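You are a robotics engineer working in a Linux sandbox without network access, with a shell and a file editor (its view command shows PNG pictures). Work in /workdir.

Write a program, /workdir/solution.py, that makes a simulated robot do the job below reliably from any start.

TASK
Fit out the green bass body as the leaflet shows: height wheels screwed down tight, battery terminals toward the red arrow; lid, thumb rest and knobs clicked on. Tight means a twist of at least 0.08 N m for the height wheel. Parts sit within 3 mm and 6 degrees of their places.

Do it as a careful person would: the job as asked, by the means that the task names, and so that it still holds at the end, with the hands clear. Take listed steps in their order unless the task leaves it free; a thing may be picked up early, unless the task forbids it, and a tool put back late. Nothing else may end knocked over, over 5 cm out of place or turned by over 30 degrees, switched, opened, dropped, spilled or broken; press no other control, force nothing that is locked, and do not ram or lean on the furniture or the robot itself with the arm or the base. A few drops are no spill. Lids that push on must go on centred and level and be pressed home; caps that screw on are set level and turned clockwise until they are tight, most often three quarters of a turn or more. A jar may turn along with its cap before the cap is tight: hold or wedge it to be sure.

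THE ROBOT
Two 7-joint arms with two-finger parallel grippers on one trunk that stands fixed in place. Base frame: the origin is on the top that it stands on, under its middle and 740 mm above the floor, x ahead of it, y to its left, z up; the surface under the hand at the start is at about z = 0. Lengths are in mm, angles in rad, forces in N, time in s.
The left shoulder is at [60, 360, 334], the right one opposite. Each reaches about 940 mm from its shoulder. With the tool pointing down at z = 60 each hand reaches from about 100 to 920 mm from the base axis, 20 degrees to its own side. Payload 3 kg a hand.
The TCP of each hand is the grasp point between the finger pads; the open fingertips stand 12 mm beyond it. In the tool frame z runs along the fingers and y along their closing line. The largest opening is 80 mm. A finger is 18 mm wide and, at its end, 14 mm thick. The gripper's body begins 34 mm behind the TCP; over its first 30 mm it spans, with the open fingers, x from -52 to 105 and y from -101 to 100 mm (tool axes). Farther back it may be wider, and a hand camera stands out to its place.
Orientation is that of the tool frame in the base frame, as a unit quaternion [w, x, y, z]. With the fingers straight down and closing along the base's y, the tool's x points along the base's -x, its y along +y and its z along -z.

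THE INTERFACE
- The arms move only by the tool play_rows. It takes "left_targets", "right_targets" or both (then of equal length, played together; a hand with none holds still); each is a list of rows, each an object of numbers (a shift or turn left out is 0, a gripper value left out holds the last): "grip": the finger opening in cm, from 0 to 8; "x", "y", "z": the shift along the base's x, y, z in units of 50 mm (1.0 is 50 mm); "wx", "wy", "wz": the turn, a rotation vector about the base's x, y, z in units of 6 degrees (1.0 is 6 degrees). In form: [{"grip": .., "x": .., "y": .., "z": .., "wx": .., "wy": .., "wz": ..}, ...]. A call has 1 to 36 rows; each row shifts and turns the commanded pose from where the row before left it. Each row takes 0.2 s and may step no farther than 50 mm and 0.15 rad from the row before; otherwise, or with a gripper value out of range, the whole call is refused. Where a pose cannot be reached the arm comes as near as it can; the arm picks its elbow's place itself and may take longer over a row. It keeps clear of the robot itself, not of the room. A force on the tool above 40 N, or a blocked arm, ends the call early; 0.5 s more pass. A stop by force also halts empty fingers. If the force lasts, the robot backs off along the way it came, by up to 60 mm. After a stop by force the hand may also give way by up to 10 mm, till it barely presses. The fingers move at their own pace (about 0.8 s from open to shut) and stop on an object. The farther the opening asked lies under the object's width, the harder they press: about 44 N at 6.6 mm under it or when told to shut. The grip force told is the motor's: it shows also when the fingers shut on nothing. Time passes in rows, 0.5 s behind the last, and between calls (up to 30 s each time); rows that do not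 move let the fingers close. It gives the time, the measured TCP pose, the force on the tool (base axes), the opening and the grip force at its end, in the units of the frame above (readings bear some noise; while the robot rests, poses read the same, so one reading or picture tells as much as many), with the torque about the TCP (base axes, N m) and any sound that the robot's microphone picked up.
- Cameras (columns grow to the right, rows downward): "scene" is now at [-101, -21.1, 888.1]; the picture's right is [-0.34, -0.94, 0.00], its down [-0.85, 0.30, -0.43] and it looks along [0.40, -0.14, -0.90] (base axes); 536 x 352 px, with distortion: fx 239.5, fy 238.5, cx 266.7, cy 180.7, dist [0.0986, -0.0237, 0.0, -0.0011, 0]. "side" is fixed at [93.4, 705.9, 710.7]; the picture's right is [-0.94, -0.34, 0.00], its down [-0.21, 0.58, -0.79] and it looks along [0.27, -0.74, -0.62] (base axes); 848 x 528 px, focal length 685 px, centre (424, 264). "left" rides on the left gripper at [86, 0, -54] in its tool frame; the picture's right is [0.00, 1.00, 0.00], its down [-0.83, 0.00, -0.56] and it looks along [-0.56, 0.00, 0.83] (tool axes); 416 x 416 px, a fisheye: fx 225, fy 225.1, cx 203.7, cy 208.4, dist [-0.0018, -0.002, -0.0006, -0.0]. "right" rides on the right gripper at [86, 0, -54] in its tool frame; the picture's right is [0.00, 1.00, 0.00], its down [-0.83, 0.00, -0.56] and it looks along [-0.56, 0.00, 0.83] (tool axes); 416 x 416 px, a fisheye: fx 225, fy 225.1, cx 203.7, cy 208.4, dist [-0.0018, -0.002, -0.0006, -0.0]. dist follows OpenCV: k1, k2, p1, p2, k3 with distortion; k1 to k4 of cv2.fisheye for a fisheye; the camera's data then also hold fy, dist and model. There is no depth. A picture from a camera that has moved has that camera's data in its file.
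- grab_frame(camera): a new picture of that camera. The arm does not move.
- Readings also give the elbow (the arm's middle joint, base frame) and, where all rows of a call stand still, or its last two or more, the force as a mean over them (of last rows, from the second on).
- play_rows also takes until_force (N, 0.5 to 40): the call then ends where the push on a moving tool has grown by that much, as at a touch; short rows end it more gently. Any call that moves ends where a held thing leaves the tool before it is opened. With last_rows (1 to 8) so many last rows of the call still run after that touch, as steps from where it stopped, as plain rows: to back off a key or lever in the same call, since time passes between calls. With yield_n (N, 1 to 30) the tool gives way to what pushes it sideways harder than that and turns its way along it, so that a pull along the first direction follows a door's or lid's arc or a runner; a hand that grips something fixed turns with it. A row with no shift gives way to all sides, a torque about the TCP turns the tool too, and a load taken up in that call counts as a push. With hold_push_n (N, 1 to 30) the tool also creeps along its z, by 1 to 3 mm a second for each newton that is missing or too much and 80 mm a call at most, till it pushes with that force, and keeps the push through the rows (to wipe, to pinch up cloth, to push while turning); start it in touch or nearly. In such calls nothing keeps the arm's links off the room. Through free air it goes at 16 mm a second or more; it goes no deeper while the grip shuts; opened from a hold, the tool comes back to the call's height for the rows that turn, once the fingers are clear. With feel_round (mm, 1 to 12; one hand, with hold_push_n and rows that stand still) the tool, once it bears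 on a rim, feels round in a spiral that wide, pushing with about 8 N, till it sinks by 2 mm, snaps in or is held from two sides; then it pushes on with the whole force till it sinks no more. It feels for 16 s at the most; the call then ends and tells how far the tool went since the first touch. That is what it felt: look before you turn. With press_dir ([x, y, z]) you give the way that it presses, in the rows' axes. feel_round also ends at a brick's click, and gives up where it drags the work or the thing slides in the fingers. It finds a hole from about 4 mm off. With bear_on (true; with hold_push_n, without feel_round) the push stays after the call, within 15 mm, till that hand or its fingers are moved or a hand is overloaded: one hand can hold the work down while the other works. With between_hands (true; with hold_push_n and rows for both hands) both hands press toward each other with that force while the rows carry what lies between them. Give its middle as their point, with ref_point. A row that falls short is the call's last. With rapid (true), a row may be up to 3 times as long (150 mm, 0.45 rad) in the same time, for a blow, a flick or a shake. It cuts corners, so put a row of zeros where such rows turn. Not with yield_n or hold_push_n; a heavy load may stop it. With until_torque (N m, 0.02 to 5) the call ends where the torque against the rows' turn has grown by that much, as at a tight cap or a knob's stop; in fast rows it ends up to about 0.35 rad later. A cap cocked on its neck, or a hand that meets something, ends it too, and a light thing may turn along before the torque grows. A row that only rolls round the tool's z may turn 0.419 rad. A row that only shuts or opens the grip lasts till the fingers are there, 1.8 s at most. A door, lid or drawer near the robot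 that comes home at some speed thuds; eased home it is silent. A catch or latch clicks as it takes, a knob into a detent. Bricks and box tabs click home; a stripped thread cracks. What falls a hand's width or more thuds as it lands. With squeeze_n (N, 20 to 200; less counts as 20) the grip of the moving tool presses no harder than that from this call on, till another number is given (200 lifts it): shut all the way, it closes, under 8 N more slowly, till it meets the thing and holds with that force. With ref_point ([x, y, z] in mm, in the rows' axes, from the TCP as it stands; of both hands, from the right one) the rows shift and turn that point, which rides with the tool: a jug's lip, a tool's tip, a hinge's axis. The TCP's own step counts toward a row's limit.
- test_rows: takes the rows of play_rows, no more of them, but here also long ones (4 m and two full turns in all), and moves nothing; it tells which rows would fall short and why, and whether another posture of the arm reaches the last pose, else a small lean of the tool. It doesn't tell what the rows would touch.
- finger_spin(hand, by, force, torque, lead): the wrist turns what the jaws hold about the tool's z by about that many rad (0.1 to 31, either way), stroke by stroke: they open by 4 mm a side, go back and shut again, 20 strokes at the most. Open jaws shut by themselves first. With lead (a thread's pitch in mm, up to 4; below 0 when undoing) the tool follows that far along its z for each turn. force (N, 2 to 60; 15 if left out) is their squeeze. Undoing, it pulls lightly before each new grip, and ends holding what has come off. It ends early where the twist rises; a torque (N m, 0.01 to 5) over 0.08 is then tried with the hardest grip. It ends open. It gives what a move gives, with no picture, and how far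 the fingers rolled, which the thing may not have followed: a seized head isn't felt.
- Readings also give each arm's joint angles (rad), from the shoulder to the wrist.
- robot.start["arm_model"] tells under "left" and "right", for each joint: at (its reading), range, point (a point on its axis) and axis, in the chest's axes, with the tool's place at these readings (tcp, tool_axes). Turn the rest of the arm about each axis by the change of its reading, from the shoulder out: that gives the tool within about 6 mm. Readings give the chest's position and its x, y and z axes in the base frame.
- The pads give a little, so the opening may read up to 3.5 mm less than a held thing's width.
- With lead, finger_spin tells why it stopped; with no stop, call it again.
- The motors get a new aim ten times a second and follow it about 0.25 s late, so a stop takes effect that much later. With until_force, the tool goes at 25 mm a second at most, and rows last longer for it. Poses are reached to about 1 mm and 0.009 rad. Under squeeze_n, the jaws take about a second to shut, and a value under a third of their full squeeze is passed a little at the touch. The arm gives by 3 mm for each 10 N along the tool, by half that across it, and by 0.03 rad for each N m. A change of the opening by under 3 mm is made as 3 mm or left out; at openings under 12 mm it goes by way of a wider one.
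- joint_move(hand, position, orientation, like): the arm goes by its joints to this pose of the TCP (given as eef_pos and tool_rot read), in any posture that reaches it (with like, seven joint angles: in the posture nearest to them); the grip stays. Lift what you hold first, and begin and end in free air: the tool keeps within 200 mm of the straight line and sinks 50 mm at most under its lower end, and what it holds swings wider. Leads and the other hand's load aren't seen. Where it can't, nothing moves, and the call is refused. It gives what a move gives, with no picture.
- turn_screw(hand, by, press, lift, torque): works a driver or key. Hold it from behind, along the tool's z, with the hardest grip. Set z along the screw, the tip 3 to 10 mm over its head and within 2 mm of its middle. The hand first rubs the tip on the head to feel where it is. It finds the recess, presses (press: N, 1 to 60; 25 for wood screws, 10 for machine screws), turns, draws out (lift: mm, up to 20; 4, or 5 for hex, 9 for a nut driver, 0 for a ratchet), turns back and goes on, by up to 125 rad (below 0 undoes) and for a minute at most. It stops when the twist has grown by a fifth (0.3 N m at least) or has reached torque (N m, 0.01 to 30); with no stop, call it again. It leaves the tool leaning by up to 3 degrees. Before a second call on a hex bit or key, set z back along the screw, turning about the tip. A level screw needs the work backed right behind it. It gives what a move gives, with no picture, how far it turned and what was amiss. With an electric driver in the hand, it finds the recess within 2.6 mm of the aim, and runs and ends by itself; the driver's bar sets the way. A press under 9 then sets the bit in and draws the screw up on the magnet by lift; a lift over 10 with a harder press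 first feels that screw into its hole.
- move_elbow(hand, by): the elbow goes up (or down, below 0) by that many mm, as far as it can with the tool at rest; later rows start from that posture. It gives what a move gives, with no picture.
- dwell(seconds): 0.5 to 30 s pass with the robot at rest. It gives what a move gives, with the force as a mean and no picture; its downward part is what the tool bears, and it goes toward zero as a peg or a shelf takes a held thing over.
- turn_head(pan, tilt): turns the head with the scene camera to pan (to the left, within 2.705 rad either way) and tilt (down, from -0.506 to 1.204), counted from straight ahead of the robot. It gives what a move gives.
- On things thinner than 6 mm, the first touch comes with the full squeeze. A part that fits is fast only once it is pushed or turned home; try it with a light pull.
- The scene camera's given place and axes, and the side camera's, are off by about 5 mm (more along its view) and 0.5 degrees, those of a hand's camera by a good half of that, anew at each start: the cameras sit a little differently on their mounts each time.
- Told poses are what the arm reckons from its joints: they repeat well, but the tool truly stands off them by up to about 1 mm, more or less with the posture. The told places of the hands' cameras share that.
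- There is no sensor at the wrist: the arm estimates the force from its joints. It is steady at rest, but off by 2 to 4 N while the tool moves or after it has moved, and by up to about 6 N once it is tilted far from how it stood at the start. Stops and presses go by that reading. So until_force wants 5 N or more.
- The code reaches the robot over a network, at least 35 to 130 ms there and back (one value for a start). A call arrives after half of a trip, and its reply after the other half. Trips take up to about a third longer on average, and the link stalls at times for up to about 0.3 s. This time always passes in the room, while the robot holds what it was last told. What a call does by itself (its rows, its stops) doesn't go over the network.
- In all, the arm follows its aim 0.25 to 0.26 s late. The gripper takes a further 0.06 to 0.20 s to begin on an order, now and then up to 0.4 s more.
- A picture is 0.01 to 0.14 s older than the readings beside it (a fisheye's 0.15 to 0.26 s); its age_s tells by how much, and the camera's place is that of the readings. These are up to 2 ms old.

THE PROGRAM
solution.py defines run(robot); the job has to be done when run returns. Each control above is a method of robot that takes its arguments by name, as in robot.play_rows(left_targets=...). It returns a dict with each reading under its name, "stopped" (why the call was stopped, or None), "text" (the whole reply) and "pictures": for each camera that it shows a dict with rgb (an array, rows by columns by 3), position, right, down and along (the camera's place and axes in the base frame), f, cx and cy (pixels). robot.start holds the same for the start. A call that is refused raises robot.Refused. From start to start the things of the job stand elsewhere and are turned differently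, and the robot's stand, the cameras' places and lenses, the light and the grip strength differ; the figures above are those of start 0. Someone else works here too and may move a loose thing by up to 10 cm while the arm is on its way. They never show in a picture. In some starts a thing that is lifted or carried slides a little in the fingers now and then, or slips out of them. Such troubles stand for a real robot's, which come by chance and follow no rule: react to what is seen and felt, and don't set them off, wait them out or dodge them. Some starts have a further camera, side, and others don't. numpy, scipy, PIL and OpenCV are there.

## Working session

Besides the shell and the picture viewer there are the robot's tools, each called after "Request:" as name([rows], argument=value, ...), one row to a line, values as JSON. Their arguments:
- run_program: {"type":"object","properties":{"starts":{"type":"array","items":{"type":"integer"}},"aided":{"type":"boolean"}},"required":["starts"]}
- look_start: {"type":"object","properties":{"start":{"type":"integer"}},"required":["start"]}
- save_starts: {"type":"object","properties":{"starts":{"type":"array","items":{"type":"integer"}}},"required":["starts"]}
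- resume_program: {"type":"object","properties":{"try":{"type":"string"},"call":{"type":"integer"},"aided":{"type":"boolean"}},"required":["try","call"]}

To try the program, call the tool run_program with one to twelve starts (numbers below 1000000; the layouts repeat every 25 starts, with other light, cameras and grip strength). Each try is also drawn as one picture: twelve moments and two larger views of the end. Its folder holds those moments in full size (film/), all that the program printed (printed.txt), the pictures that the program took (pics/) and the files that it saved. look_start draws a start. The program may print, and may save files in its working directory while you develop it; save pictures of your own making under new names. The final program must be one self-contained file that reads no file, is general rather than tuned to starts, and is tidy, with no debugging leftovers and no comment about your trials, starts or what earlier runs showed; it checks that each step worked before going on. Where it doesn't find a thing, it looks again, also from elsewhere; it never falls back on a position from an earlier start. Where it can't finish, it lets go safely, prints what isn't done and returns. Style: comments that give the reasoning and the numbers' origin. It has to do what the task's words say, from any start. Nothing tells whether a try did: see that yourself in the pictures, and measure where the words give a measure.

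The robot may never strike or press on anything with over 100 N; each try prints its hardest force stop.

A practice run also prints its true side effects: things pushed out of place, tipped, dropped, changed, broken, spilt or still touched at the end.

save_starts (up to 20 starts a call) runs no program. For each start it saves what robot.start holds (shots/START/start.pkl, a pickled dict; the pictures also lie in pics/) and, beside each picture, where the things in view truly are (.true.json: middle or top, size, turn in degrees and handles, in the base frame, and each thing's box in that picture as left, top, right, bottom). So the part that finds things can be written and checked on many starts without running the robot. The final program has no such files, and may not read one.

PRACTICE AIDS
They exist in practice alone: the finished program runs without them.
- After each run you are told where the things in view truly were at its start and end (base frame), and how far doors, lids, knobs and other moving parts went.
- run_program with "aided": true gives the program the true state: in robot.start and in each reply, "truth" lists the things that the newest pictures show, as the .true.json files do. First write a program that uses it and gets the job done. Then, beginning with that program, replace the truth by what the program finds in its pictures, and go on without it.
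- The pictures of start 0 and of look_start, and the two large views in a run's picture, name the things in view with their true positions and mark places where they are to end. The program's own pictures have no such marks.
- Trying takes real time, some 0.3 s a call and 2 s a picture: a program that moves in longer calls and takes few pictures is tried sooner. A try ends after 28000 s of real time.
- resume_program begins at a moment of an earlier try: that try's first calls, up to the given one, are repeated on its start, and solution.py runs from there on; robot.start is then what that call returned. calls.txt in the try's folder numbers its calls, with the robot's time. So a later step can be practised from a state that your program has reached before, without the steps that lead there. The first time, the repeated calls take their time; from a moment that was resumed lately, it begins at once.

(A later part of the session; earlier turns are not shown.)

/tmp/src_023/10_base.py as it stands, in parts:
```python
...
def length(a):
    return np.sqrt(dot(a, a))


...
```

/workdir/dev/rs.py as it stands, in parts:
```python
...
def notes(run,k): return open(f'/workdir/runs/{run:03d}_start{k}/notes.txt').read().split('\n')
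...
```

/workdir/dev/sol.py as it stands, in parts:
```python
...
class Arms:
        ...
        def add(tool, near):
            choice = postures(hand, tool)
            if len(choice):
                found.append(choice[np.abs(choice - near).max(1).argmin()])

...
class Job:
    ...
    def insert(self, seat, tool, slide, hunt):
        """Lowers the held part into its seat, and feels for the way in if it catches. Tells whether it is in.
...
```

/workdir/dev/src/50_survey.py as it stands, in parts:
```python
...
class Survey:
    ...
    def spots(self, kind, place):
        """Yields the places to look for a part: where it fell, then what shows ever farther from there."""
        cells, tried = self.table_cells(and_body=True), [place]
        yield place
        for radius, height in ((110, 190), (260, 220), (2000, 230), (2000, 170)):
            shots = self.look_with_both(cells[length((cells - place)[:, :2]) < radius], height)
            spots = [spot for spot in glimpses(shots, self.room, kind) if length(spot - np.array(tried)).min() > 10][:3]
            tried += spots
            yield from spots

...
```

Request:
run_program(starts=[175,176,179,182,185,186], aided=true)

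```text
start 175: the program ran to its end; ended at 2257 s after 1457 calls; force stops 1, the hardest at 40 N; side effects: none; picture: runs/026_start175/film.png
truly, at the start (base frame, mm): pickup pad middle [111.0, -560.0, 6.0], turned -48.0 degrees; soapbar pickup middle [494.0, -656.0, 10.0], turned 120.0 degrees; pickup pad middle [393.0, -483.0, 6.0], turned -70.0 degrees; soapbar pickup middle [548.0, -553.0, 10.0], turned -176.0 degrees; bridge bar middle [311.0, 108.0, 6.0], turned -90.0 degrees; saddle middle [404.0, 283.0, 8.0], turned 54.0 degrees; saddle middle [178.0, 139.0, 8.0], turned -108.0 degrees; saddle middle [222.0, 207.0, 8.0], turned 177.0 degrees; saddle middle [440.0, 300.0, 8.0], turned -49.0 degrees; tailpiece middle [322.0, 199.0, 7.0], turned 58.0 degrees; nine-volt battery middle [395.0, -660.0, 9.0], turned -96.0 degrees; height wheel middle [134.0, 272.0, 4.0], turned 54.0 degrees; height wheel middle [628.0, 190.0, 4.0], turned -132.0 degrees; battery lid middle [221.0, -481.0, 7.0], turned -97.0 degrees; wooden thumb rest middle [418.0, 116.0, 8.0], turned 130.0 degrees; black knurled knob middle [584.0, 97.0, 9.0], turned -138.0 degrees
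truly, at the end (base frame, mm): pickup pad middle [325.0, -225.0, 32.0], turned 90.0 degrees; soapbar pickup middle [325.0, -123.0, 47.0], turned 90.0 degrees; pickup pad middle [324.0, -123.0, 32.0], turned -90.0 degrees; soapbar pickup middle [325.0, -225.0, 47.0], turned -89.0 degrees; bridge bar middle [324.0, -53.0, 59.0], turned -90.0 degrees; saddle middle [296.0, -53.0, 67.0], turned -91.0 degrees; saddle middle [314.0, -53.0, 67.0], turned -90.0 degrees; saddle middle [352.0, -53.0, 67.0], turned 90.0 degrees; saddle middle [334.0, -53.0, 67.0], turned -90.0 degrees; tailpiece middle [324.0, 3.0, 52.0], turned 90.0 degrees; nine-volt battery middle [428.0, -70.0, 35.0], turned -90.0 degrees; height wheel middle [278.0, -53.0, 49.0], turned 85.0 degrees; height wheel middle [370.0, -53.0, 49.0], turned -162.0 degrees; battery lid middle [428.0, -69.0, 51.0], turned 91.0 degrees; wooden thumb rest middle [403.0, -174.0, 53.0], turned 90.0 degrees; black knurled knob middle [204.0, -60.0, 56.0], turned -103.0 degrees
done 19 troubles 14 sim 2256.5 real 3105 ['chrome knob: the chrome knob slipped out (dev)', 'chrome knob: the chrome knob slipped out (dev)']

start 176: the program ran to its end; ended at 665 s after 409 calls; force stops 0; side effects: none; picture: runs/026_start176/film.png
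truly, at the start (base frame, mm): pickup pad middle [239.0, -439.0, 6.0], turned -4.0 degrees; soapbar pickup middle [598.0, -404.0, 10.0], turned -120.0 degrees; pickup pad middle [434.0, -517.0, 6.0], turned -62.0 degrees; soapbar pickup middle [557.0, -544.0, 10.0], turned 97.0 degrees; bridge bar middle [441.0, 179.0, 6.0], turned 79.0 degrees; saddle middle [644.0, 250.0, 8.0], turned -163.0 degrees; saddle middle [544.0, 142.0, 8.0], turned 128.0 degrees; saddle middle [369.0, 303.0, 8.0], turned 109.0 degrees; tailpiece middle [226.0, 195.0, 7.0], turned -86.0 degrees; nine-volt battery middle [143.0, -466.0, 9.0], turned 141.0 degrees; height wheel middle [63.0, -55.0, 4.0], turned 109.0 degrees; height wheel middle [317.0, 180.0, 4.0], turned 73.0 degrees; battery lid middle [386.0, -410.0, 7.0], turned 86.0 degrees; wooden thumb rest middle [455.0, 289.0, 8.0], turned -75.0 degrees; black knurled knob middle [560.0, 315.0, 9.0], turned 101.0 degrees; black knurled knob middle [601.0, 244.0, 9.0], turned 39.0 degrees
truly, at the end (base frame, mm): pickup pad middle [324.0, -175.0, 32.0], turned -90.0 degrees; soapbar pickup middle [488.0, -524.0, 10.0], turned 93.0 degrees; pickup pad middle [325.0, -73.0, 32.0], turned 90.0 degrees; soapbar pickup middle [326.0, -73.0, 47.0], turned 90.0 degrees; bridge bar middle [441.0, 179.0, 6.0], turned 79.0 degrees; saddle middle [644.0, 250.0, 8.0], turned -163.0 degrees; saddle middle [544.0, 142.0, 8.0], turned 128.0 degrees; saddle middle [369.0, 303.0, 8.0], turned 109.0 degrees; tailpiece middle [226.0, 195.0, 7.0], turned -86.0 degrees; nine-volt battery middle [143.0, -466.0, 9.0], turned 141.0 degrees; height wheel middle [63.0, -55.0, 4.0], turned 109.0 degrees; height wheel middle [317.0, 180.0, 4.0],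 turned 73.0 degrees; battery lid middle [386.0, -410.0, 7.0], turned 86.0 degrees; wooden thumb rest middle [455.0, 289.0, 8.0], turned -75.0 degrees; black knurled knob middle [560.0, 315.0, 9.0], turned 101.0 degrees; black knurled knob middle [601.0, 244.0, 9.0], turned 39.0 degrees
^^^^^^^^^^^^^^^^^^
  File "solution.py", line 874, in solid_matches
    for score, pose in matches(shots, near, edges, span, yaws, cell, kind.corners @ slant.T):
                       ~~~~~~~^^^^^^^^^^^^^^^^^^^^^^^^^^^^^^^^^^^^^^^^^^^^^^^^^^^^^^^^^^^^^^
  File "solution.py", line 847, in matches
    np.add.at(pattern, (np.round(p.real).astype(int), np.round(p.imag).astype(int)), -(tangents @ ahead * swing) ** 2)
    ~~~~~~~~~^^^^^^^^^^^^^^^^^^^^^^^^^^^^^^^^^^^^^^^^^^^^^^^^^^^^^^^^^^^^^^^^^^^^^^^^^^^^^^^^^^^^^^^^^^^^^^^^^^^^^^^^^
IndexError: index 165 is out of bounds for axis 0 with size 160

done 3 troubles 2 sim 665.3 real 997 ['pad: the pad is no longer where it was', 'pickup: the pickup slipped out (dev)']

start 179: the program ran to its end; ended at 4128 s after 2405 calls; force stops 1, the hardest at 40 N; side effects: none; picture: runs/026_start179/film.png
truly, at the start (base frame, mm): pickup pad middle [408.0, -430.0, 6.0], turned -111.0 degrees; soapbar pickup middle [407.0, -524.0, 10.0], turned 35.0 degrees; pickup pad middle [305.0, -467.0, 6.0], turned -117.0 degrees; soapbar pickup middle [128.0, -509.0, 10.0], turned 7.0 degrees; bridge bar middle [399.0, 158.0, 6.0], turned -94.0 degrees; saddle middle [283.0, 315.0, 8.0], turned 88.0 degrees; saddle middle [64.0, 117.0, 8.0], turned 22.0 degrees; saddle middle [246.0, 164.0, 8.0], turned -6.0 degrees; saddle middle [320.0, 357.0, 8.0], turned 168.0 degrees; tailpiece middle [541.0, 182.0, 7.0], turned 175.0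 degrees; nine-volt battery middle [186.0, -618.0, 9.0], turned 122.0 degrees; height wheel middle [229.0, 217.0, 4.0], turned 49.0 degrees; height wheel middle [231.0, 280.0, 4.0], turned -116.0 degrees; battery lid middle [317.0, -563.0, 7.0], turned 111.0 degrees; wooden thumb rest middle [421.0, 258.0, 8.0], turned -173.0 degrees; black knurled knob middle [295.0, 212.0, 9.0], turned 87.0 degrees
truly, at the end (base frame, mm): pickup pad middle [276.0, -73.0, 32.0], turned -90.0 degrees; soapbar pickup middle [275.0, -73.0, 47.0], turned 90.0 degrees; pickup pad middle [276.0, -177.0, 32.0], turned 90.0 degrees; soapbar pickup middle [275.0, -175.0, 47.0], turned 90.0 degrees; bridge bar middle [275.0, -4.0, 59.0], turned -90.0 degrees; saddle middle [265.0, -3.0, 67.0], turned 90.0 degrees; saddle middle [303.0, -3.0, 67.0], turned -90.0 degrees; saddle middle [246.0, -4.0, 67.0], turned -91.0 degrees; saddle middle [284.0, -4.0, 67.0], turned 90.0 degrees; tailpiece middle [198.0, 104.0, 10.0], turned -63.0 degrees; nine-volt battery middle [378.0, -20.0, 35.0], turned -90.0 degrees; height wheel middle [321.0, -3.0, 49.0], turned 7.0 degrees; height wheel middle [229.0, -3.0, 49.0], turned 85.0 degrees; battery lid middle [379.0, -20.0, 51.0], turned -90.0 degrees; wooden thumb rest middle [353.0, -125.0, 53.0], turned 90.0 degrees; black knurled knob middle [177.0, 33.0, 56.0], turned 94.0 degrees
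done 19 troubles 43 sim 4127.8 real 5722 ['black knob: the black knob slipped out (dev)', 'chrome knob: the chrome knob slipped out (dev)']

start 182: the program ran to its end; ended at 541 s after 344 calls; force stops 0; side effects: none; picture: runs/026_start182/film.png
truly, at the start (base frame, mm): pickup pad middle [304.0, -591.0, 6.0], turned 101.0 degrees; soapbar pickup middle [98.0, -501.0, 10.0], turned -101.0 degrees; pickup pad middle [270.0, -525.0, 6.0], turned -95.0 degrees; soapbar pickup middle [466.0, -565.0, 10.0], turned 1.0 degrees; bridge bar middle [401.0, 116.0, 6.0], turned -78.0 degrees; saddle middle [269.0, 293.0, 8.0], turned 24.0 degrees; saddle middle [439.0, 268.0, 8.0], turned 119.0 degrees; saddle middle [602.0, 90.0, 8.0], turned 91.0 degrees; saddle middle [558.0, 120.0, 8.0], turned 49.0 degrees; tailpiece middle [551.0, 239.0, 7.0], turned 39.0 degrees; nine-volt battery middle [125.0, -654.0, 9.0], turned 121.0 degrees; height wheel middle [102.0, -16.0, 4.0], turned -110.0 degrees; height wheel middle [180.0, 174.0, 4.0], turned 131.0 degrees; battery lid middle [604.0, -513.0, 7.0], turned -133.0 degrees; wooden thumb rest middle [241.0, 131.0, 8.0], turned -60.0 degrees; black knurled knob middle [300.0, 125.0, 9.0], turned 97.0 degrees
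truly, at the end (base frame, mm): pickup pad middle [324.0, -225.0, 32.0], turned 90.0 degrees; soapbar pickup middle [98.0, -501.0, 10.0], turned -101.0 degrees; pickup pad middle [325.0, -123.0, 32.0], turned -89.0 degrees; soapbar pickup middle [533.0, -432.0, 19.0], turned -129.0 degrees; bridge bar middle [401.0, 116.0, 6.0], turned -78.0 degrees; saddle middle [269.0, 293.0, 8.0], turned 24.0 degrees; saddle middle [439.0, 268.0, 8.0], turned 119.0 degrees; saddle middle [602.0, 90.0, 8.0], turned 91.0 degrees; saddle middle [558.0, 120.0, 8.0], turned 49.0 degrees; tailpiece middle [551.0, 239.0, 7.0], turned 39.0 degrees; nine-volt battery middle [125.0, -654.0, 9.0], turned 121.0 degrees; height wheel middle [102.0, -16.0, 4.0], turned -110.0 degrees; height wheel middle [180.0, 174.0, 4.0], turned 131.0 degrees; battery lid middle [604.0, -513.0, 7.0], turned -133.0 degrees; wooden thumb rest middle [241.0, 131.0, 8.0], turned -60.0 degrees; black knurled knob middle [300.0, 125.0, 9.0], turned 97.0 degrees
^^^^^^^^^^^^^^^^^
  File "solution.py", line 874, in solid_matches
    for score, pose in matches(shots, near, edges, span, yaws, cell, kind.corners @ slant.T):
                       ~~~~~~~^^^^^^^^^^^^^^^^^^^^^^^^^^^^^^^^^^^^^^^^^^^^^^^^^^^^^^^^^^^^^^
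  File "solution.py", line 847, in matches
    np.add.at(pattern, (np.round(p.real).astype(int), np.round(p.imag).astype(int)), -(tangents @ ahead * swing) ** 2)
    ~~~~~~~~~^^^^^^^^^^^^^^^^^^^^^^^^^^^^^^^^^^^^^^^^^^^^^^^^^^^^^^^^^^^^^^^^^^^^^^^^^^^^^^^^^^^^^^^^^^^^^^^^^^^^^^^^^
IndexError: index -161 is out of bounds for axis 1 with size 160

done 2 troubles 4 sim 540.7 real 791 ['pickup: the pickup is no longer where it was', 'pickup: the pickup slipped out (dev)']

start 185: the program ran to its end; ended at 2934 s after 1473 calls; force stops 0; side effects: none; picture: runs/026_start185/film.png
truly, at the start (base frame, mm): pickup pad middle [141.0, -568.0, 6.0], turned 155.0 degrees; soapbar pickup middle [335.0, -616.0, 10.0], turned 116.0 degrees; pickup pad middle [375.0, -535.0, 6.0], turned -100.0 degrees; soapbar pickup middle [221.0, -458.0, 10.0], turned -114.0 degrees; bridge bar middle [632.0, 257.0, 6.0], turned -23.0 degrees; saddle middle [175.0, 280.0, 8.0], turned -14.0 degrees; saddle middle [555.0, 205.0, 8.0], turned 120.0 degrees; saddle middle [183.0, 235.0, 8.0], turned -4.0 degrees; saddle middle [596.0, 88.0, 8.0], turned -136.0 degrees; tailpiece middle [376.0, 302.0, 7.0], turned -163.0 degrees; nine-volt battery middle [49.0, -216.0, 9.0], turned -78.0 degrees; height wheel middle [221.0, 166.0, 4.0], turned -87.0 degrees; height wheel middle [439.0, 110.0, 4.0], turned 25.0 degrees; battery lid middle [235.0, -585.0, 7.0], turned 93.0 degrees; wooden thumb rest middle [136.0, 143.0, 8.0], turned -168.0 degrees; black knurled knob middle [457.0, 170.0, 9.0], turned -165.0 degrees
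truly, at the end (base frame, mm): pickup pad middle [324.0, -225.0, 32.0], turned -90.0 degrees; soapbar pickup middle [324.0, -123.0, 47.0], turned 91.0 degrees; pickup pad middle [325.0, -123.0, 32.0], turned -90.0 degrees; soapbar pickup middle [324.0, -225.0, 47.0], turned -90.0 degrees; bridge bar middle [324.0, -53.0, 59.0], turned 90.0 degrees; saddle middle [175.0, 280.0, 8.0], turned -14.0 degrees; saddle middle [226.0, 167.0, 8.0], turned 120.0 degrees; saddle middle [183.0, 235.0, 8.0], turned -4.0 degrees; saddle middle [596.0, 88.0, 8.0], turned -136.0 degrees; tailpiece middle [376.0, 302.0, 7.0], turned -163.0 degrees; nine-volt battery middle [49.0, -216.0, 9.0], turned -78.0 degrees; height wheel middle [278.0, -53.0, 49.0], turned -175.0 degrees; height wheel middle [370.0, -53.0, 49.0], turned 26.0 degrees; battery lid middle [235.0, -585.0, 7.0], turned 93.0 degrees; wooden thumb rest middle [136.0, 143.0, 8.0], turned -168.0 degrees; black knurled knob middle [457.0, 170.0, 9.0], turned -165.0 degrees
done 8 troubles 13 sim 2933.7 real 5296 ['saddle: it would not go home', 'HOPELESS the saddle would not go into its place']

start 186: the program ran to its end; ended at 2440 s after 1609 calls; force stops 0; side effects: none; picture: runs/026_start186/film.png
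truly, at the start (base frame, mm): pickup pad middle [437.0, -494.0, 6.0], turned -81.0 degrees; soapbar pickup middle [401.0, -411.0, 10.0], turned -96.0 degrees; pickup pad middle [196.0, -437.0, 6.0], turned -98.0 degrees; soapbar pickup middle [558.0, -551.0, 10.0], turned -142.0 degrees; bridge bar middle [403.0, 241.0, 6.0], turned 163.0 degrees; saddle middle [465.0, 114.0, 8.0], turned -49.0 degrees; saddle middle [267.0, 309.0, 8.0], turned 169.0 degrees; saddle middle [560.0, 117.0, 8.0], turned 148.0 degrees; saddle middle [613.0, 151.0, 8.0], turned -59.0 degrees; tailpiece middle [352.0, 365.0, 7.0], turned -97.0 degrees; nine-volt battery middle [345.0, -580.0, 9.0], turned 51.0 degrees; height wheel middle [243.0, 201.0, 4.0], turned 20.0 degrees; height wheel middle [307.0, 235.0, 4.0], turned -63.0 degrees; battery lid middle [422.0, -574.0, 7.0], turned 49.0 degrees; wooden thumb rest middle [189.0, 238.0, 8.0], turned 62.0 degrees; black knurled knob middle [469.0, 217.0, 9.0], turned -9.0 degrees
truly, at the end (base frame, mm): pickup pad middle [275.0, -73.0, 32.0], turned 90.0 degrees; soapbar pickup middle [275.0, -72.0, 47.0], turned 90.0 degrees; pickup pad middle [276.0, -176.0, 32.0], turned -91.0 degrees; soapbar pickup middle [275.0, -174.0, 47.0], turned -90.0 degrees; bridge bar middle [274.0, -2.0, 59.0], turned 90.0 degrees; saddle middle [303.0, -2.0, 67.0], turned -90.0 degrees; saddle middle [246.0, -2.0, 67.0], turned 90.0 degrees; saddle middle [265.0, -3.0, 67.0], turned 89.0 degrees; saddle middle [284.0, -2.0, 67.0], turned -90.0 degrees; tailpiece middle [274.0, 53.0, 52.0], turned -90.0 degrees; nine-volt battery middle [378.0, -20.0, 35.0], turned -90.0 degrees; height wheel middle [320.0, -3.0, 49.0], turned 21.0 degrees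; height wheel middle [228.0, -3.0, 49.0], turned -123.0 degrees; battery lid middle [379.0, -19.0, 51.0], turned 90.0 degrees; wooden thumb rest middle [353.0, -124.0, 53.0], turned 90.0 degrees; black knurled knob middle [176.0, 33.0, 56.0], turned -18.0 degrees
done 19 troubles 14 sim 2440.1 real 3156 ['black knob: the black knob slipped out (dev)', 'chrome knob: the chrome knob slipped out (dev)']
```

```bash
cd /workdir/runs; cat > /tmp/s2.sh <<'E'
# s2.sh RUN start from to pattern
grep -E "${5:-DROP|plan|TRUE |!!|grip|set |met }" /workdir/runs/$1_start$2/notes.txt | sed -E "s/array//g; s/np.float64//g; s/\[([0-9]+) t=[0-9]+ /[\1 /; s/ +/ /g; s/[(),']//g; s/\[ /[/g; s/([0-9]{2,})\.[0-9]*/\1/g; s/([0-9])\. /\1 /g" | awk -v a=$3 -v b=$4 '{n=substr($1,2)+0} n>=a && n<=b' | cut -c1-125
E
chmod +x /tmp/s2.sh; grep -n "DROP tailpiece" 026_start179/notes.txt | cut -c1-80; grep "DROP" 026_start185/notes.txt | cut -c1-80; grep -E "^\[[0-9]+ .*== " 026_start185/notes.txt | cut -c1-60 | tail -5; grep -E "^\[[0-9]+ .*== " 026_start179/notes.txt | cut -c1-40 | tail -10
```

```text
548:[964 t=1574 s156] DROP tailpiece over [-58. 176. 122.]
[127 t=200 s29] DROP pad travel [  90. -106.  119.]
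[387 t=799 s65] DROP bridge travel [248. 393.  84.]
[1108 t=2145 s184] DROP saddle travel [-67. 203. 109.]
[268 t=384 s52] == 4 height wheel things 19
[310 t=561 s56] == 5 height wheel things 19
[351 t=752 s60] == 6 bridge things 19
[764 t=1432 s143] == 7 saddle things 19
[1092 t=2127 s181] == 8 saddle things 19
[737 t=1289 s119] == 9 saddle things 19
[844 t=1430 s137] == 10 saddle things 19
[907 t=1509 s148] == 11 thumb rest thing
[941 t=1550 s152] == 12 tailpiece things
[1537 t=2877 s280] == 13 battery things 
[1634 t=3011 s295] == 14 lid things 19
[1733 t=3136 s309] == 15 black knob thin
[2008 t=3525 s345] == 16 black knob thin
[2148 t=3706 s363] == 17 chrome knob thi
[2182 t=3754 s367] == 18 chrome knob thi
```

```bash
/tmp/s2.sh 026 179 960 1537 "TRUE |!!|grip|set " | head -24; echo; /tmp/s2.sh 026 185 380 770 "TRUE |!!" | head -16; echo;  /tmp/s2.sh 026 185 764 1500 "DROP|TRUE |!!|grip|set |down|bridge" | head -56
```

```text
[967 s156] !! tailpiece: the tailpiece slipped out dev
[982 s160] TRUE tailpiece [205 78 55] yaw -68 tilt 90 FOUND 0.85 [0 0 1.] [205 78 52 ] 5
[1010 s166] TRUE tailpiece [205 78 55] yaw -68 tilt 90 FOUND 0.89 [0 0 1.] [206 77 52] 5
[1032 s170] TRUE tailpiece [205 78 55] yaw -68 tilt 90 FOUND 0.95 [0 0 1.] [205 76 52] -175
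[1048 s174] TRUE tailpiece [205 78 55] yaw -68 tilt 90 FOUND 0.85 [0 0 1.] [205 77 52] 5
[1065 s178] TRUE tailpiece [205 78 55] yaw -68 tilt 90 FOUND 0.95 [0 0 1.] [206 76 53] -175
[1080 s179] grip tailpiece 14 30
[1082 s179] !! tailpiece: the tailpiece is no longer where it was
[1094 s182] TRUE tailpiece [206 78 55] yaw -71 tilt 90 FOUND 0.77 [0 0 1.] [206 81 50] 10
[1116 s187] TRUE tailpiece [206 78 55] yaw -71 tilt 90 FOUND 0.80 [0 0 1.] [207 76 34 ] 10
[1120 s187] TRUE tailpiece [206 78 55] yaw -71 tilt 90 FOUND 0 None
[1135 s191] TRUE tailpiece [206 78 55] yaw -71 tilt 90 FOUND 0.68 [0 0 1.] [207 82  61] 10
[1152 s195] TRUE tailpiece [206 78 55] yaw -71 tilt 90 FOUND 0.68 [0 0 1.] [204 77 44] 9
[1164 s199] TRUE tailpiece [206 78 55] yaw -71 tilt 90 FOUND 0.62 [0 0 1.] [207 77  52] 10
[1177 s203] TRUE tailpiece [206 78 55] yaw -71 tilt 90 FOUND 0.61 [0 0 1.] [206 77 54 ] -170
[1223 s213] TRUE tailpiece [206 78 55] yaw -71 tilt 90 FOUND 0.59 None
[1241 s217] TRUE tailpiece [206 78 55] yaw -71 tilt 90 FOUND 0.77 [0 0 1.] [204 81 59] 10
[1256 s221] TRUE tailpiece [206 78 55] yaw -71 tilt 90 FOUND 0.75 [0 0 1.] [204 76  45] 9
[1278 s225] TRUE tailpiece [206 78 55] yaw -71 tilt 90 FOUND 0.55 None
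[1359 s243] TRUE tailpiece [206 78 55] yaw -71 tilt 90 FOUND 0.65 [0 0 1.] [206 76  51] 10
[1371 s247] TRUE tailpiece [206 78 55] yaw -71 tilt 90 FOUND 0.73 [0 0 1.] [204 76 45] 9
[1381 s249] TRUE tailpiece [206 78 55] yaw -71 tilt 90 FOUND 0.36 None
[1387 s251] TRUE tailpiece [206 78 55] yaw -71 tilt 90 FOUND 0.36 None
[1503 s276] TRUE tailpiece [206 78 55] yaw -71 tilt 90 FOUND 0 None

[390 s65] !! bridge: the bridge slipped out dev
[403 s68] TRUE bridge bar [584 217 6.] yaw -170 tilt 180 FOUND 0.88 [0 0 1.] [583 217  5.5 ] -80
[414 s71] TRUE bridge bar [584 217 6.] yaw -170 tilt 180 FOUND 0.90 [0 0 1.] [583 217 5.5 ] -80
[429 s75] TRUE bridge bar [584 217 6.] yaw -170 tilt 180 FOUND 0.90 [0 0 1.] [583 216 5.5 ] -80
[439 s78] TRUE bridge bar [584 217 6.] yaw -170 tilt 180 FOUND 0.88 [0 0 1.] [583 217 5.5 ] -80
[450 s81] TRUE bridge bar [584 217 6.] yaw -170 tilt 180 FOUND 0.89 [0 0 1.] [583 217 5.5 ] -80
[495 s89] TRUE bridge bar [584 217 6.] yaw -170 tilt 180 FOUND 0.93 [0 0 1.] [583 217 5.5 ] -80
[506 s92] TRUE bridge bar [584 217 6.] yaw -170 tilt 180 FOUND 0.91 [0 0 1.] [583 216 5.5 ] -80
[580 s111] TRUE bridge bar [584 217 6.] yaw -170 tilt 180 FOUND 0 None
[582 s111] TRUE bridge bar [584 217 6.] yaw -170 tilt 180 FOUND 0 None
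[710 s134] TRUE bridge bar [584 217 6.] yaw -170 tilt 180 FOUND 0.64 [0 0 1.] [583 217 5.5 ] -80
[721 s137] TRUE bridge bar [584 217 6.] yaw -170 tilt 180 FOUND 0.87 [0 0 1.] [583 217 5.5 ] -80

[764 s143] SEATED bridge [-0.35 0.41 0.12] -0.24 0.50 -0.00
[776 s145] grip saddle 15 36
[784 s147] bridge [-0.68 0.2 0 ] 0.40
[786 s147] down 4.73 [0.3 0.38] [-2 0.1 0.8] True
[788 s147] down 4.63 [1.3 -2.22] [-3 -0.1 2.2] True
[791 s148] bridge [-0.47 0.15 0 ] 0.41
[793 s148] down 5.03 [2.26 -3.01] [-2.7 -0.4 -0.5] True
[795 s148] down 5.03 [2.96 -5.31] [-1.6 -1.6 1.6] True
[797 s148] down 5.23 [3.56 -5.21] [-2.6 -2.3 1.1] True
[799 s148] down 5.03 [-0.33 -0 ] [-3.3 -1 1.5] True
[801 s148] down 5.13 [0.77 0.5 ] [-4 -0.9 1.2] True
[803 s148] down 5.13 [0.47 -1.6 ] [-4.4 -0.2 1.4] True
[805 s148] down 5.13 [2.17 -0.51] [-3 -1.1 0.2] True
[807 s148] down 5.03 [-0.73 -0.7 ] [-2.6 0.3 0.1] True
[810 s149] bridge [-0.67 0.05 0 ] 0.41
[812 s149] down 5.18 [0.76 -0.46] [-2.5 0.1 1.6] True
[814 s149] down 5.28 [2.16 -2.56] [-2.2 -1.1 0.8] True
[816 s149] down 4.98 [3.25 -2.47] [-2.1 -2 1.4] True
[818 s149] down 4.98 [1.76 -2.16] [-3 -1.2 1.2] True
[820 s149] down 4.98 [2.56 -1.56] [-2.1 -2.1 0 ] True
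[822 s149] down 5.18 [2.65 -3.36] [-4 -0.6 0.3] True
[824 s149] down 4.98 [3.65 -2.67] [-2.5 -0.8 1 ] True
[826 s149] down 5.18 [1.16 -2.36] [-3.8 -1.8 -0.8] True
[827 s149] !! saddle: it would not go home
[831 s149] set [344 124] 0.19
[846 s153] TRUE saddle [345 124 8.] yaw 120 tilt 0 FOUND 1.76 [0 0 1.] [344 123 7.5 ] 30
[860 s155] grip saddle 15 36
[867 s157] bridge [0.22 -0.01 -0 ] 0.37
[869 s157] down 4.97 [0.26 0.16] [0.6 -0.5 2.2] True
[871 s157] down 4.87 [0.27 3.46] [1.6 0.4 0.9] True
[874 s158] bridge [0.15 -0.03 -0 ] 0.38
[876 s158] down 4.99 [-0.3 3.51] [0.1 0.3 2.5] True
[878 s158] down 4.99 [-0.7 6.31] [0.9 0.3 1.8] True
[880 s158] down 5.09 [-0.59 7.31] [0.2 0 1.2] True
[882 s158] down 4.89 [-0.12 -0.49] [-0.4 -0.9 1.7] True
[884 s158] down 4.99 [0.08 -0.09] [0.8 0.3 1.6] True
[886 s158] down 5.09 [0.18 -0.89] [0.9 0.6 1.7] True
[888 s158] down 4.99 [1.38 0.11] [1.4 0.1 2.2] True
[890 s158] down 4.99 [-1.12 -0.49] [1.7 -0.5 1 ] True
[893 s159] bridge [0.41 -0.09 -0 ] 0.39
[895 s159] down 5.03 [0.7 -0.63] [1.7 0.1 1.4] True
[897 s159] down 5.13 [0.91 2.27] [1.4 0.6 1 ] True
[899 s159] down 5.13 [1.11 2.76] [1.7 0.5 1.5] True
[901 s159] down 5.03 [-0.49 2.57] [1.7 0.6 1.3] True
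[903 s159] down 5.03 [0.42 3.57] [2 1 1.] True
[905 s159] down 5.13 [0.01 1.97] [2.3 1 2 ] True
[907 s159] down 5.13 [1.21 2.66] [1.6 -0.6 1.6] True
[909 s159] down 5.03 [-1.19 2.28] [1.7 -0.4 1.6] True
[910 s159] !! saddle: it would not go home
[914 s159] set [184 85] -0.72
[926 s162] TRUE saddle [185 86 8.] yaw 60 tilt 0 FOUND 1.91 [0 0 1.] [184 84  7.5 ] -30
[941 s164] grip saddle 15 36
[949 s166] bridge [-0.09 0.23 0 ] 0.35
[951 s166] down 5.19 [0 -0.03] [-2.5 1.9 1.8] True
[953 s166] down 4.89 [-0 2.57] [-2.6 0.8 -0.4] True
[956 s167] bridge [0.08 0.02 0 ] 0.37
```

```bash
cd /workdir/dev; python3 - <<'E'
import sys; sys.path.insert(0,'/tmp'); from ed import *
sub('35_find.py','''            np.add.at(pattern, (np.round(p.real).astype(int), np.round(p.imag).astype(int)), -(tangents @ ahead * swing) ** 2)
''','''            cells = tuple(np.round([p.real, p.imag]).astype(int) % size)
            np.add.at(pattern, cells, -(tangents @ ahead * swing) ** 2)
''')
sub('50_survey.py','''length(spot - np.array(tried)).min() > 10][:3]''','''length((spot - np.array(tried))[:, :2]).min() > 20][:3]''')
E
cat src/00_head.py; grep -n "note(" src/*.py | grep -vE "^\S+\s+note\(" | cut -c1-140; grep -n "trace" src/*.py | cut -c1-120; awk 'length>130' src/*.py | grep -v "note(" | wc -l; awk 'length>120' src/*.py | grep -v "note(" | wc -l; python3 -m pyflakes --version; grep -nE "def |^class " src/10_base.py | cut -c1-100 | tr '\n' ';'
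```

```text
from copy import copy
from functools import cached_property
from itertools import islice, product

import cv2
import numpy as np
from scipy import fft
from scipy.sparse.csgraph import dijkstra
from scipy.spatial.distance import cdist
from scipy.spatial.transform import Rotation
src/60_job.py:461:            if slide: note("SLID", kind.name, slide)
src/60_job.py:533:        arms, hand, trace = self.arms, self.hand, []
src/60_job.py:535:            trace.append((round(float((arms.tool(hand) - tool)[2, 3]), 1), round(float(arms.force(hand
src/60_job.py:541:        note("press", trace, arms.snaps > snaps)
8
30
7:class Trouble(Exception):;11:class NoWay(Trouble):;15:class Hopeless(Exception):;21:def dot(a, b):;25:def length(a):;29:def unit(a):;33:def wrap(degrees, period=360.0):;37:def frame(place=(0, 0, 0), axes=None):;45:def inverse(F):;49:def carry(F, points):;54:def turn(axis, degrees):;58:def lying(x, y, z, yaw=0.0):;63:def yaw_of(F):;68:def tool_at(place, yaw, lean=0.0, roll=0.0):;74:def shifted(F, by):;78:def alike(F, G, mm, degrees):;83:def corner_gap(a, b):;88:def box_gap(points, low, high):;93:def carry_all(frames, points):;97:def nudged(F, step):;109:class Shot:;112:    def __init__(self, picture, hand=None, opening=80.0):;123:    def pixels(self, seen):;141:    def project(self, points):;144:    def colours(self, points):;148:    def eye(self):;152:    def aim(self):;157:    def unscreened(self):;165:    def clear(self):;169:    def smooth(self):;173:def sample(image, uv, method=cv2.INTER_LINEAR):;179:def plane(xs, ys, z):;185:def in_view(seen):;206:def spin(v, axis, angle):;211:def angle_about(a, b, axis):;215:def arm_shape(hand, joints):;246:def postures(hand, tool, count=120):;
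python3.13: No module named pyflakes
```

```bash
cd /workdir/dev; ls; ls src; wc -l src/*; cat build.sh; grep -n "note(" src/*.py | wc -l; grep -n "note(" src/*.py
```

```text
__pycache__
bodyfit.npy
bodyfit.py
build.sh
data.py
devtail.py
edge.py
geo.py
harness.py
kin.py
mot.py
offline.py
phys.py
rough.py
rs.py
showfit.py
showsurvey.py
sol.py
src
sumry.sh
00_head.py
10_base.py
15_parts.py
20_room.py
30_fit.py
35_find.py
40_move.py
45_holds.py
50_survey.py
60_job.py
    10 src/00_head.py
   277 src/10_base.py
   166 src/15_parts.py
   125 src/20_room.py
   193 src/30_fit.py
   300 src/35_find.py
   325 src/40_move.py
   257 src/45_holds.py
   224 src/50_survey.py
   579 src/60_job.py
  2456 total
#!/bin/bash
# sol.py: the program with dev hooks; "./build.sh run [extra.py]" also makes it the solution
cd /workdir/dev; cat src/*.py devtail.py > sol.py
if [ "$1" = run ]; then cat sol.py $2 > ../solution.py; fi
16
src/35_find.py:286:                note("fit", kind.name, rest.up, pose[:3, 3], yaw_of(pose), np.degrees(np.arccos(min(pose[2, 2], 1))), score, colour(rest, pose), hollow_score(shots, rest, pose))
src/35_find.py:299:    note("SEATED", kind.name, (inverse(pose) @ found)[:3, 3], yaw_of(inverse(pose) @ found), share, colour_score(shot, kind, found, True))
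src/40_move.py:297:            note("RESYNC", short)
src/60_job.py:87:            note("ORACLE", plan.hand, plan.thing.place[:2].round(), plan.cost, plan.hold.plain, plan.drag)
src/60_job.py:149:        note("find_again", kind.name, score, (inverse(before) @ pose)[:2, 3], yaw_of(inverse(before) @ pose))
src/60_job.py:192:            note("met", (arms.tool(hand) - goal)[:3, 3], arms.force(hand), arms.state["stopped"])
src/60_job.py:206:        note("grip", thing.kind.name, arms.opening(hand), arms.state[hand + "_grasp_force"])
src/60_job.py:238:        note("dragged", plan.drag, (thing.pose - before)[:3, 3])
src/60_job.py:266:            note("set", tool[:2, 3], early)
src/60_job.py:434:        note("body", (inverse(body @ seat.pose) @ found @ seat.pose)[:3, 3], share)
src/60_job.py:439:            note("bridge", (inverse(found @ bridge.seat) @ pose)[:3, 3], share)
src/60_job.py:461:            if slide: note("SLID", kind.name, slide)
src/60_job.py:475:        note("in at", (inverse(tool) @ arms.tool(hand))[:2, 3], "yaw", yaw_of(tool) - yaw_of(self.room.body))
src/60_job.py:514:            note("down", short, (inverse(tool) @ arms.tool(hand))[:2, 3], arms.force(hand), bool(arms.state["stopped"]))
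src/60_job.py:541:        note("press", trace, arms.snaps > snaps)
src/60_job.py:562:            note("spin", (arms.tool(hand) - goal)[:3, 3], rolled, (reply["stopped"] or "")[:30], arms.opening(hand))
```

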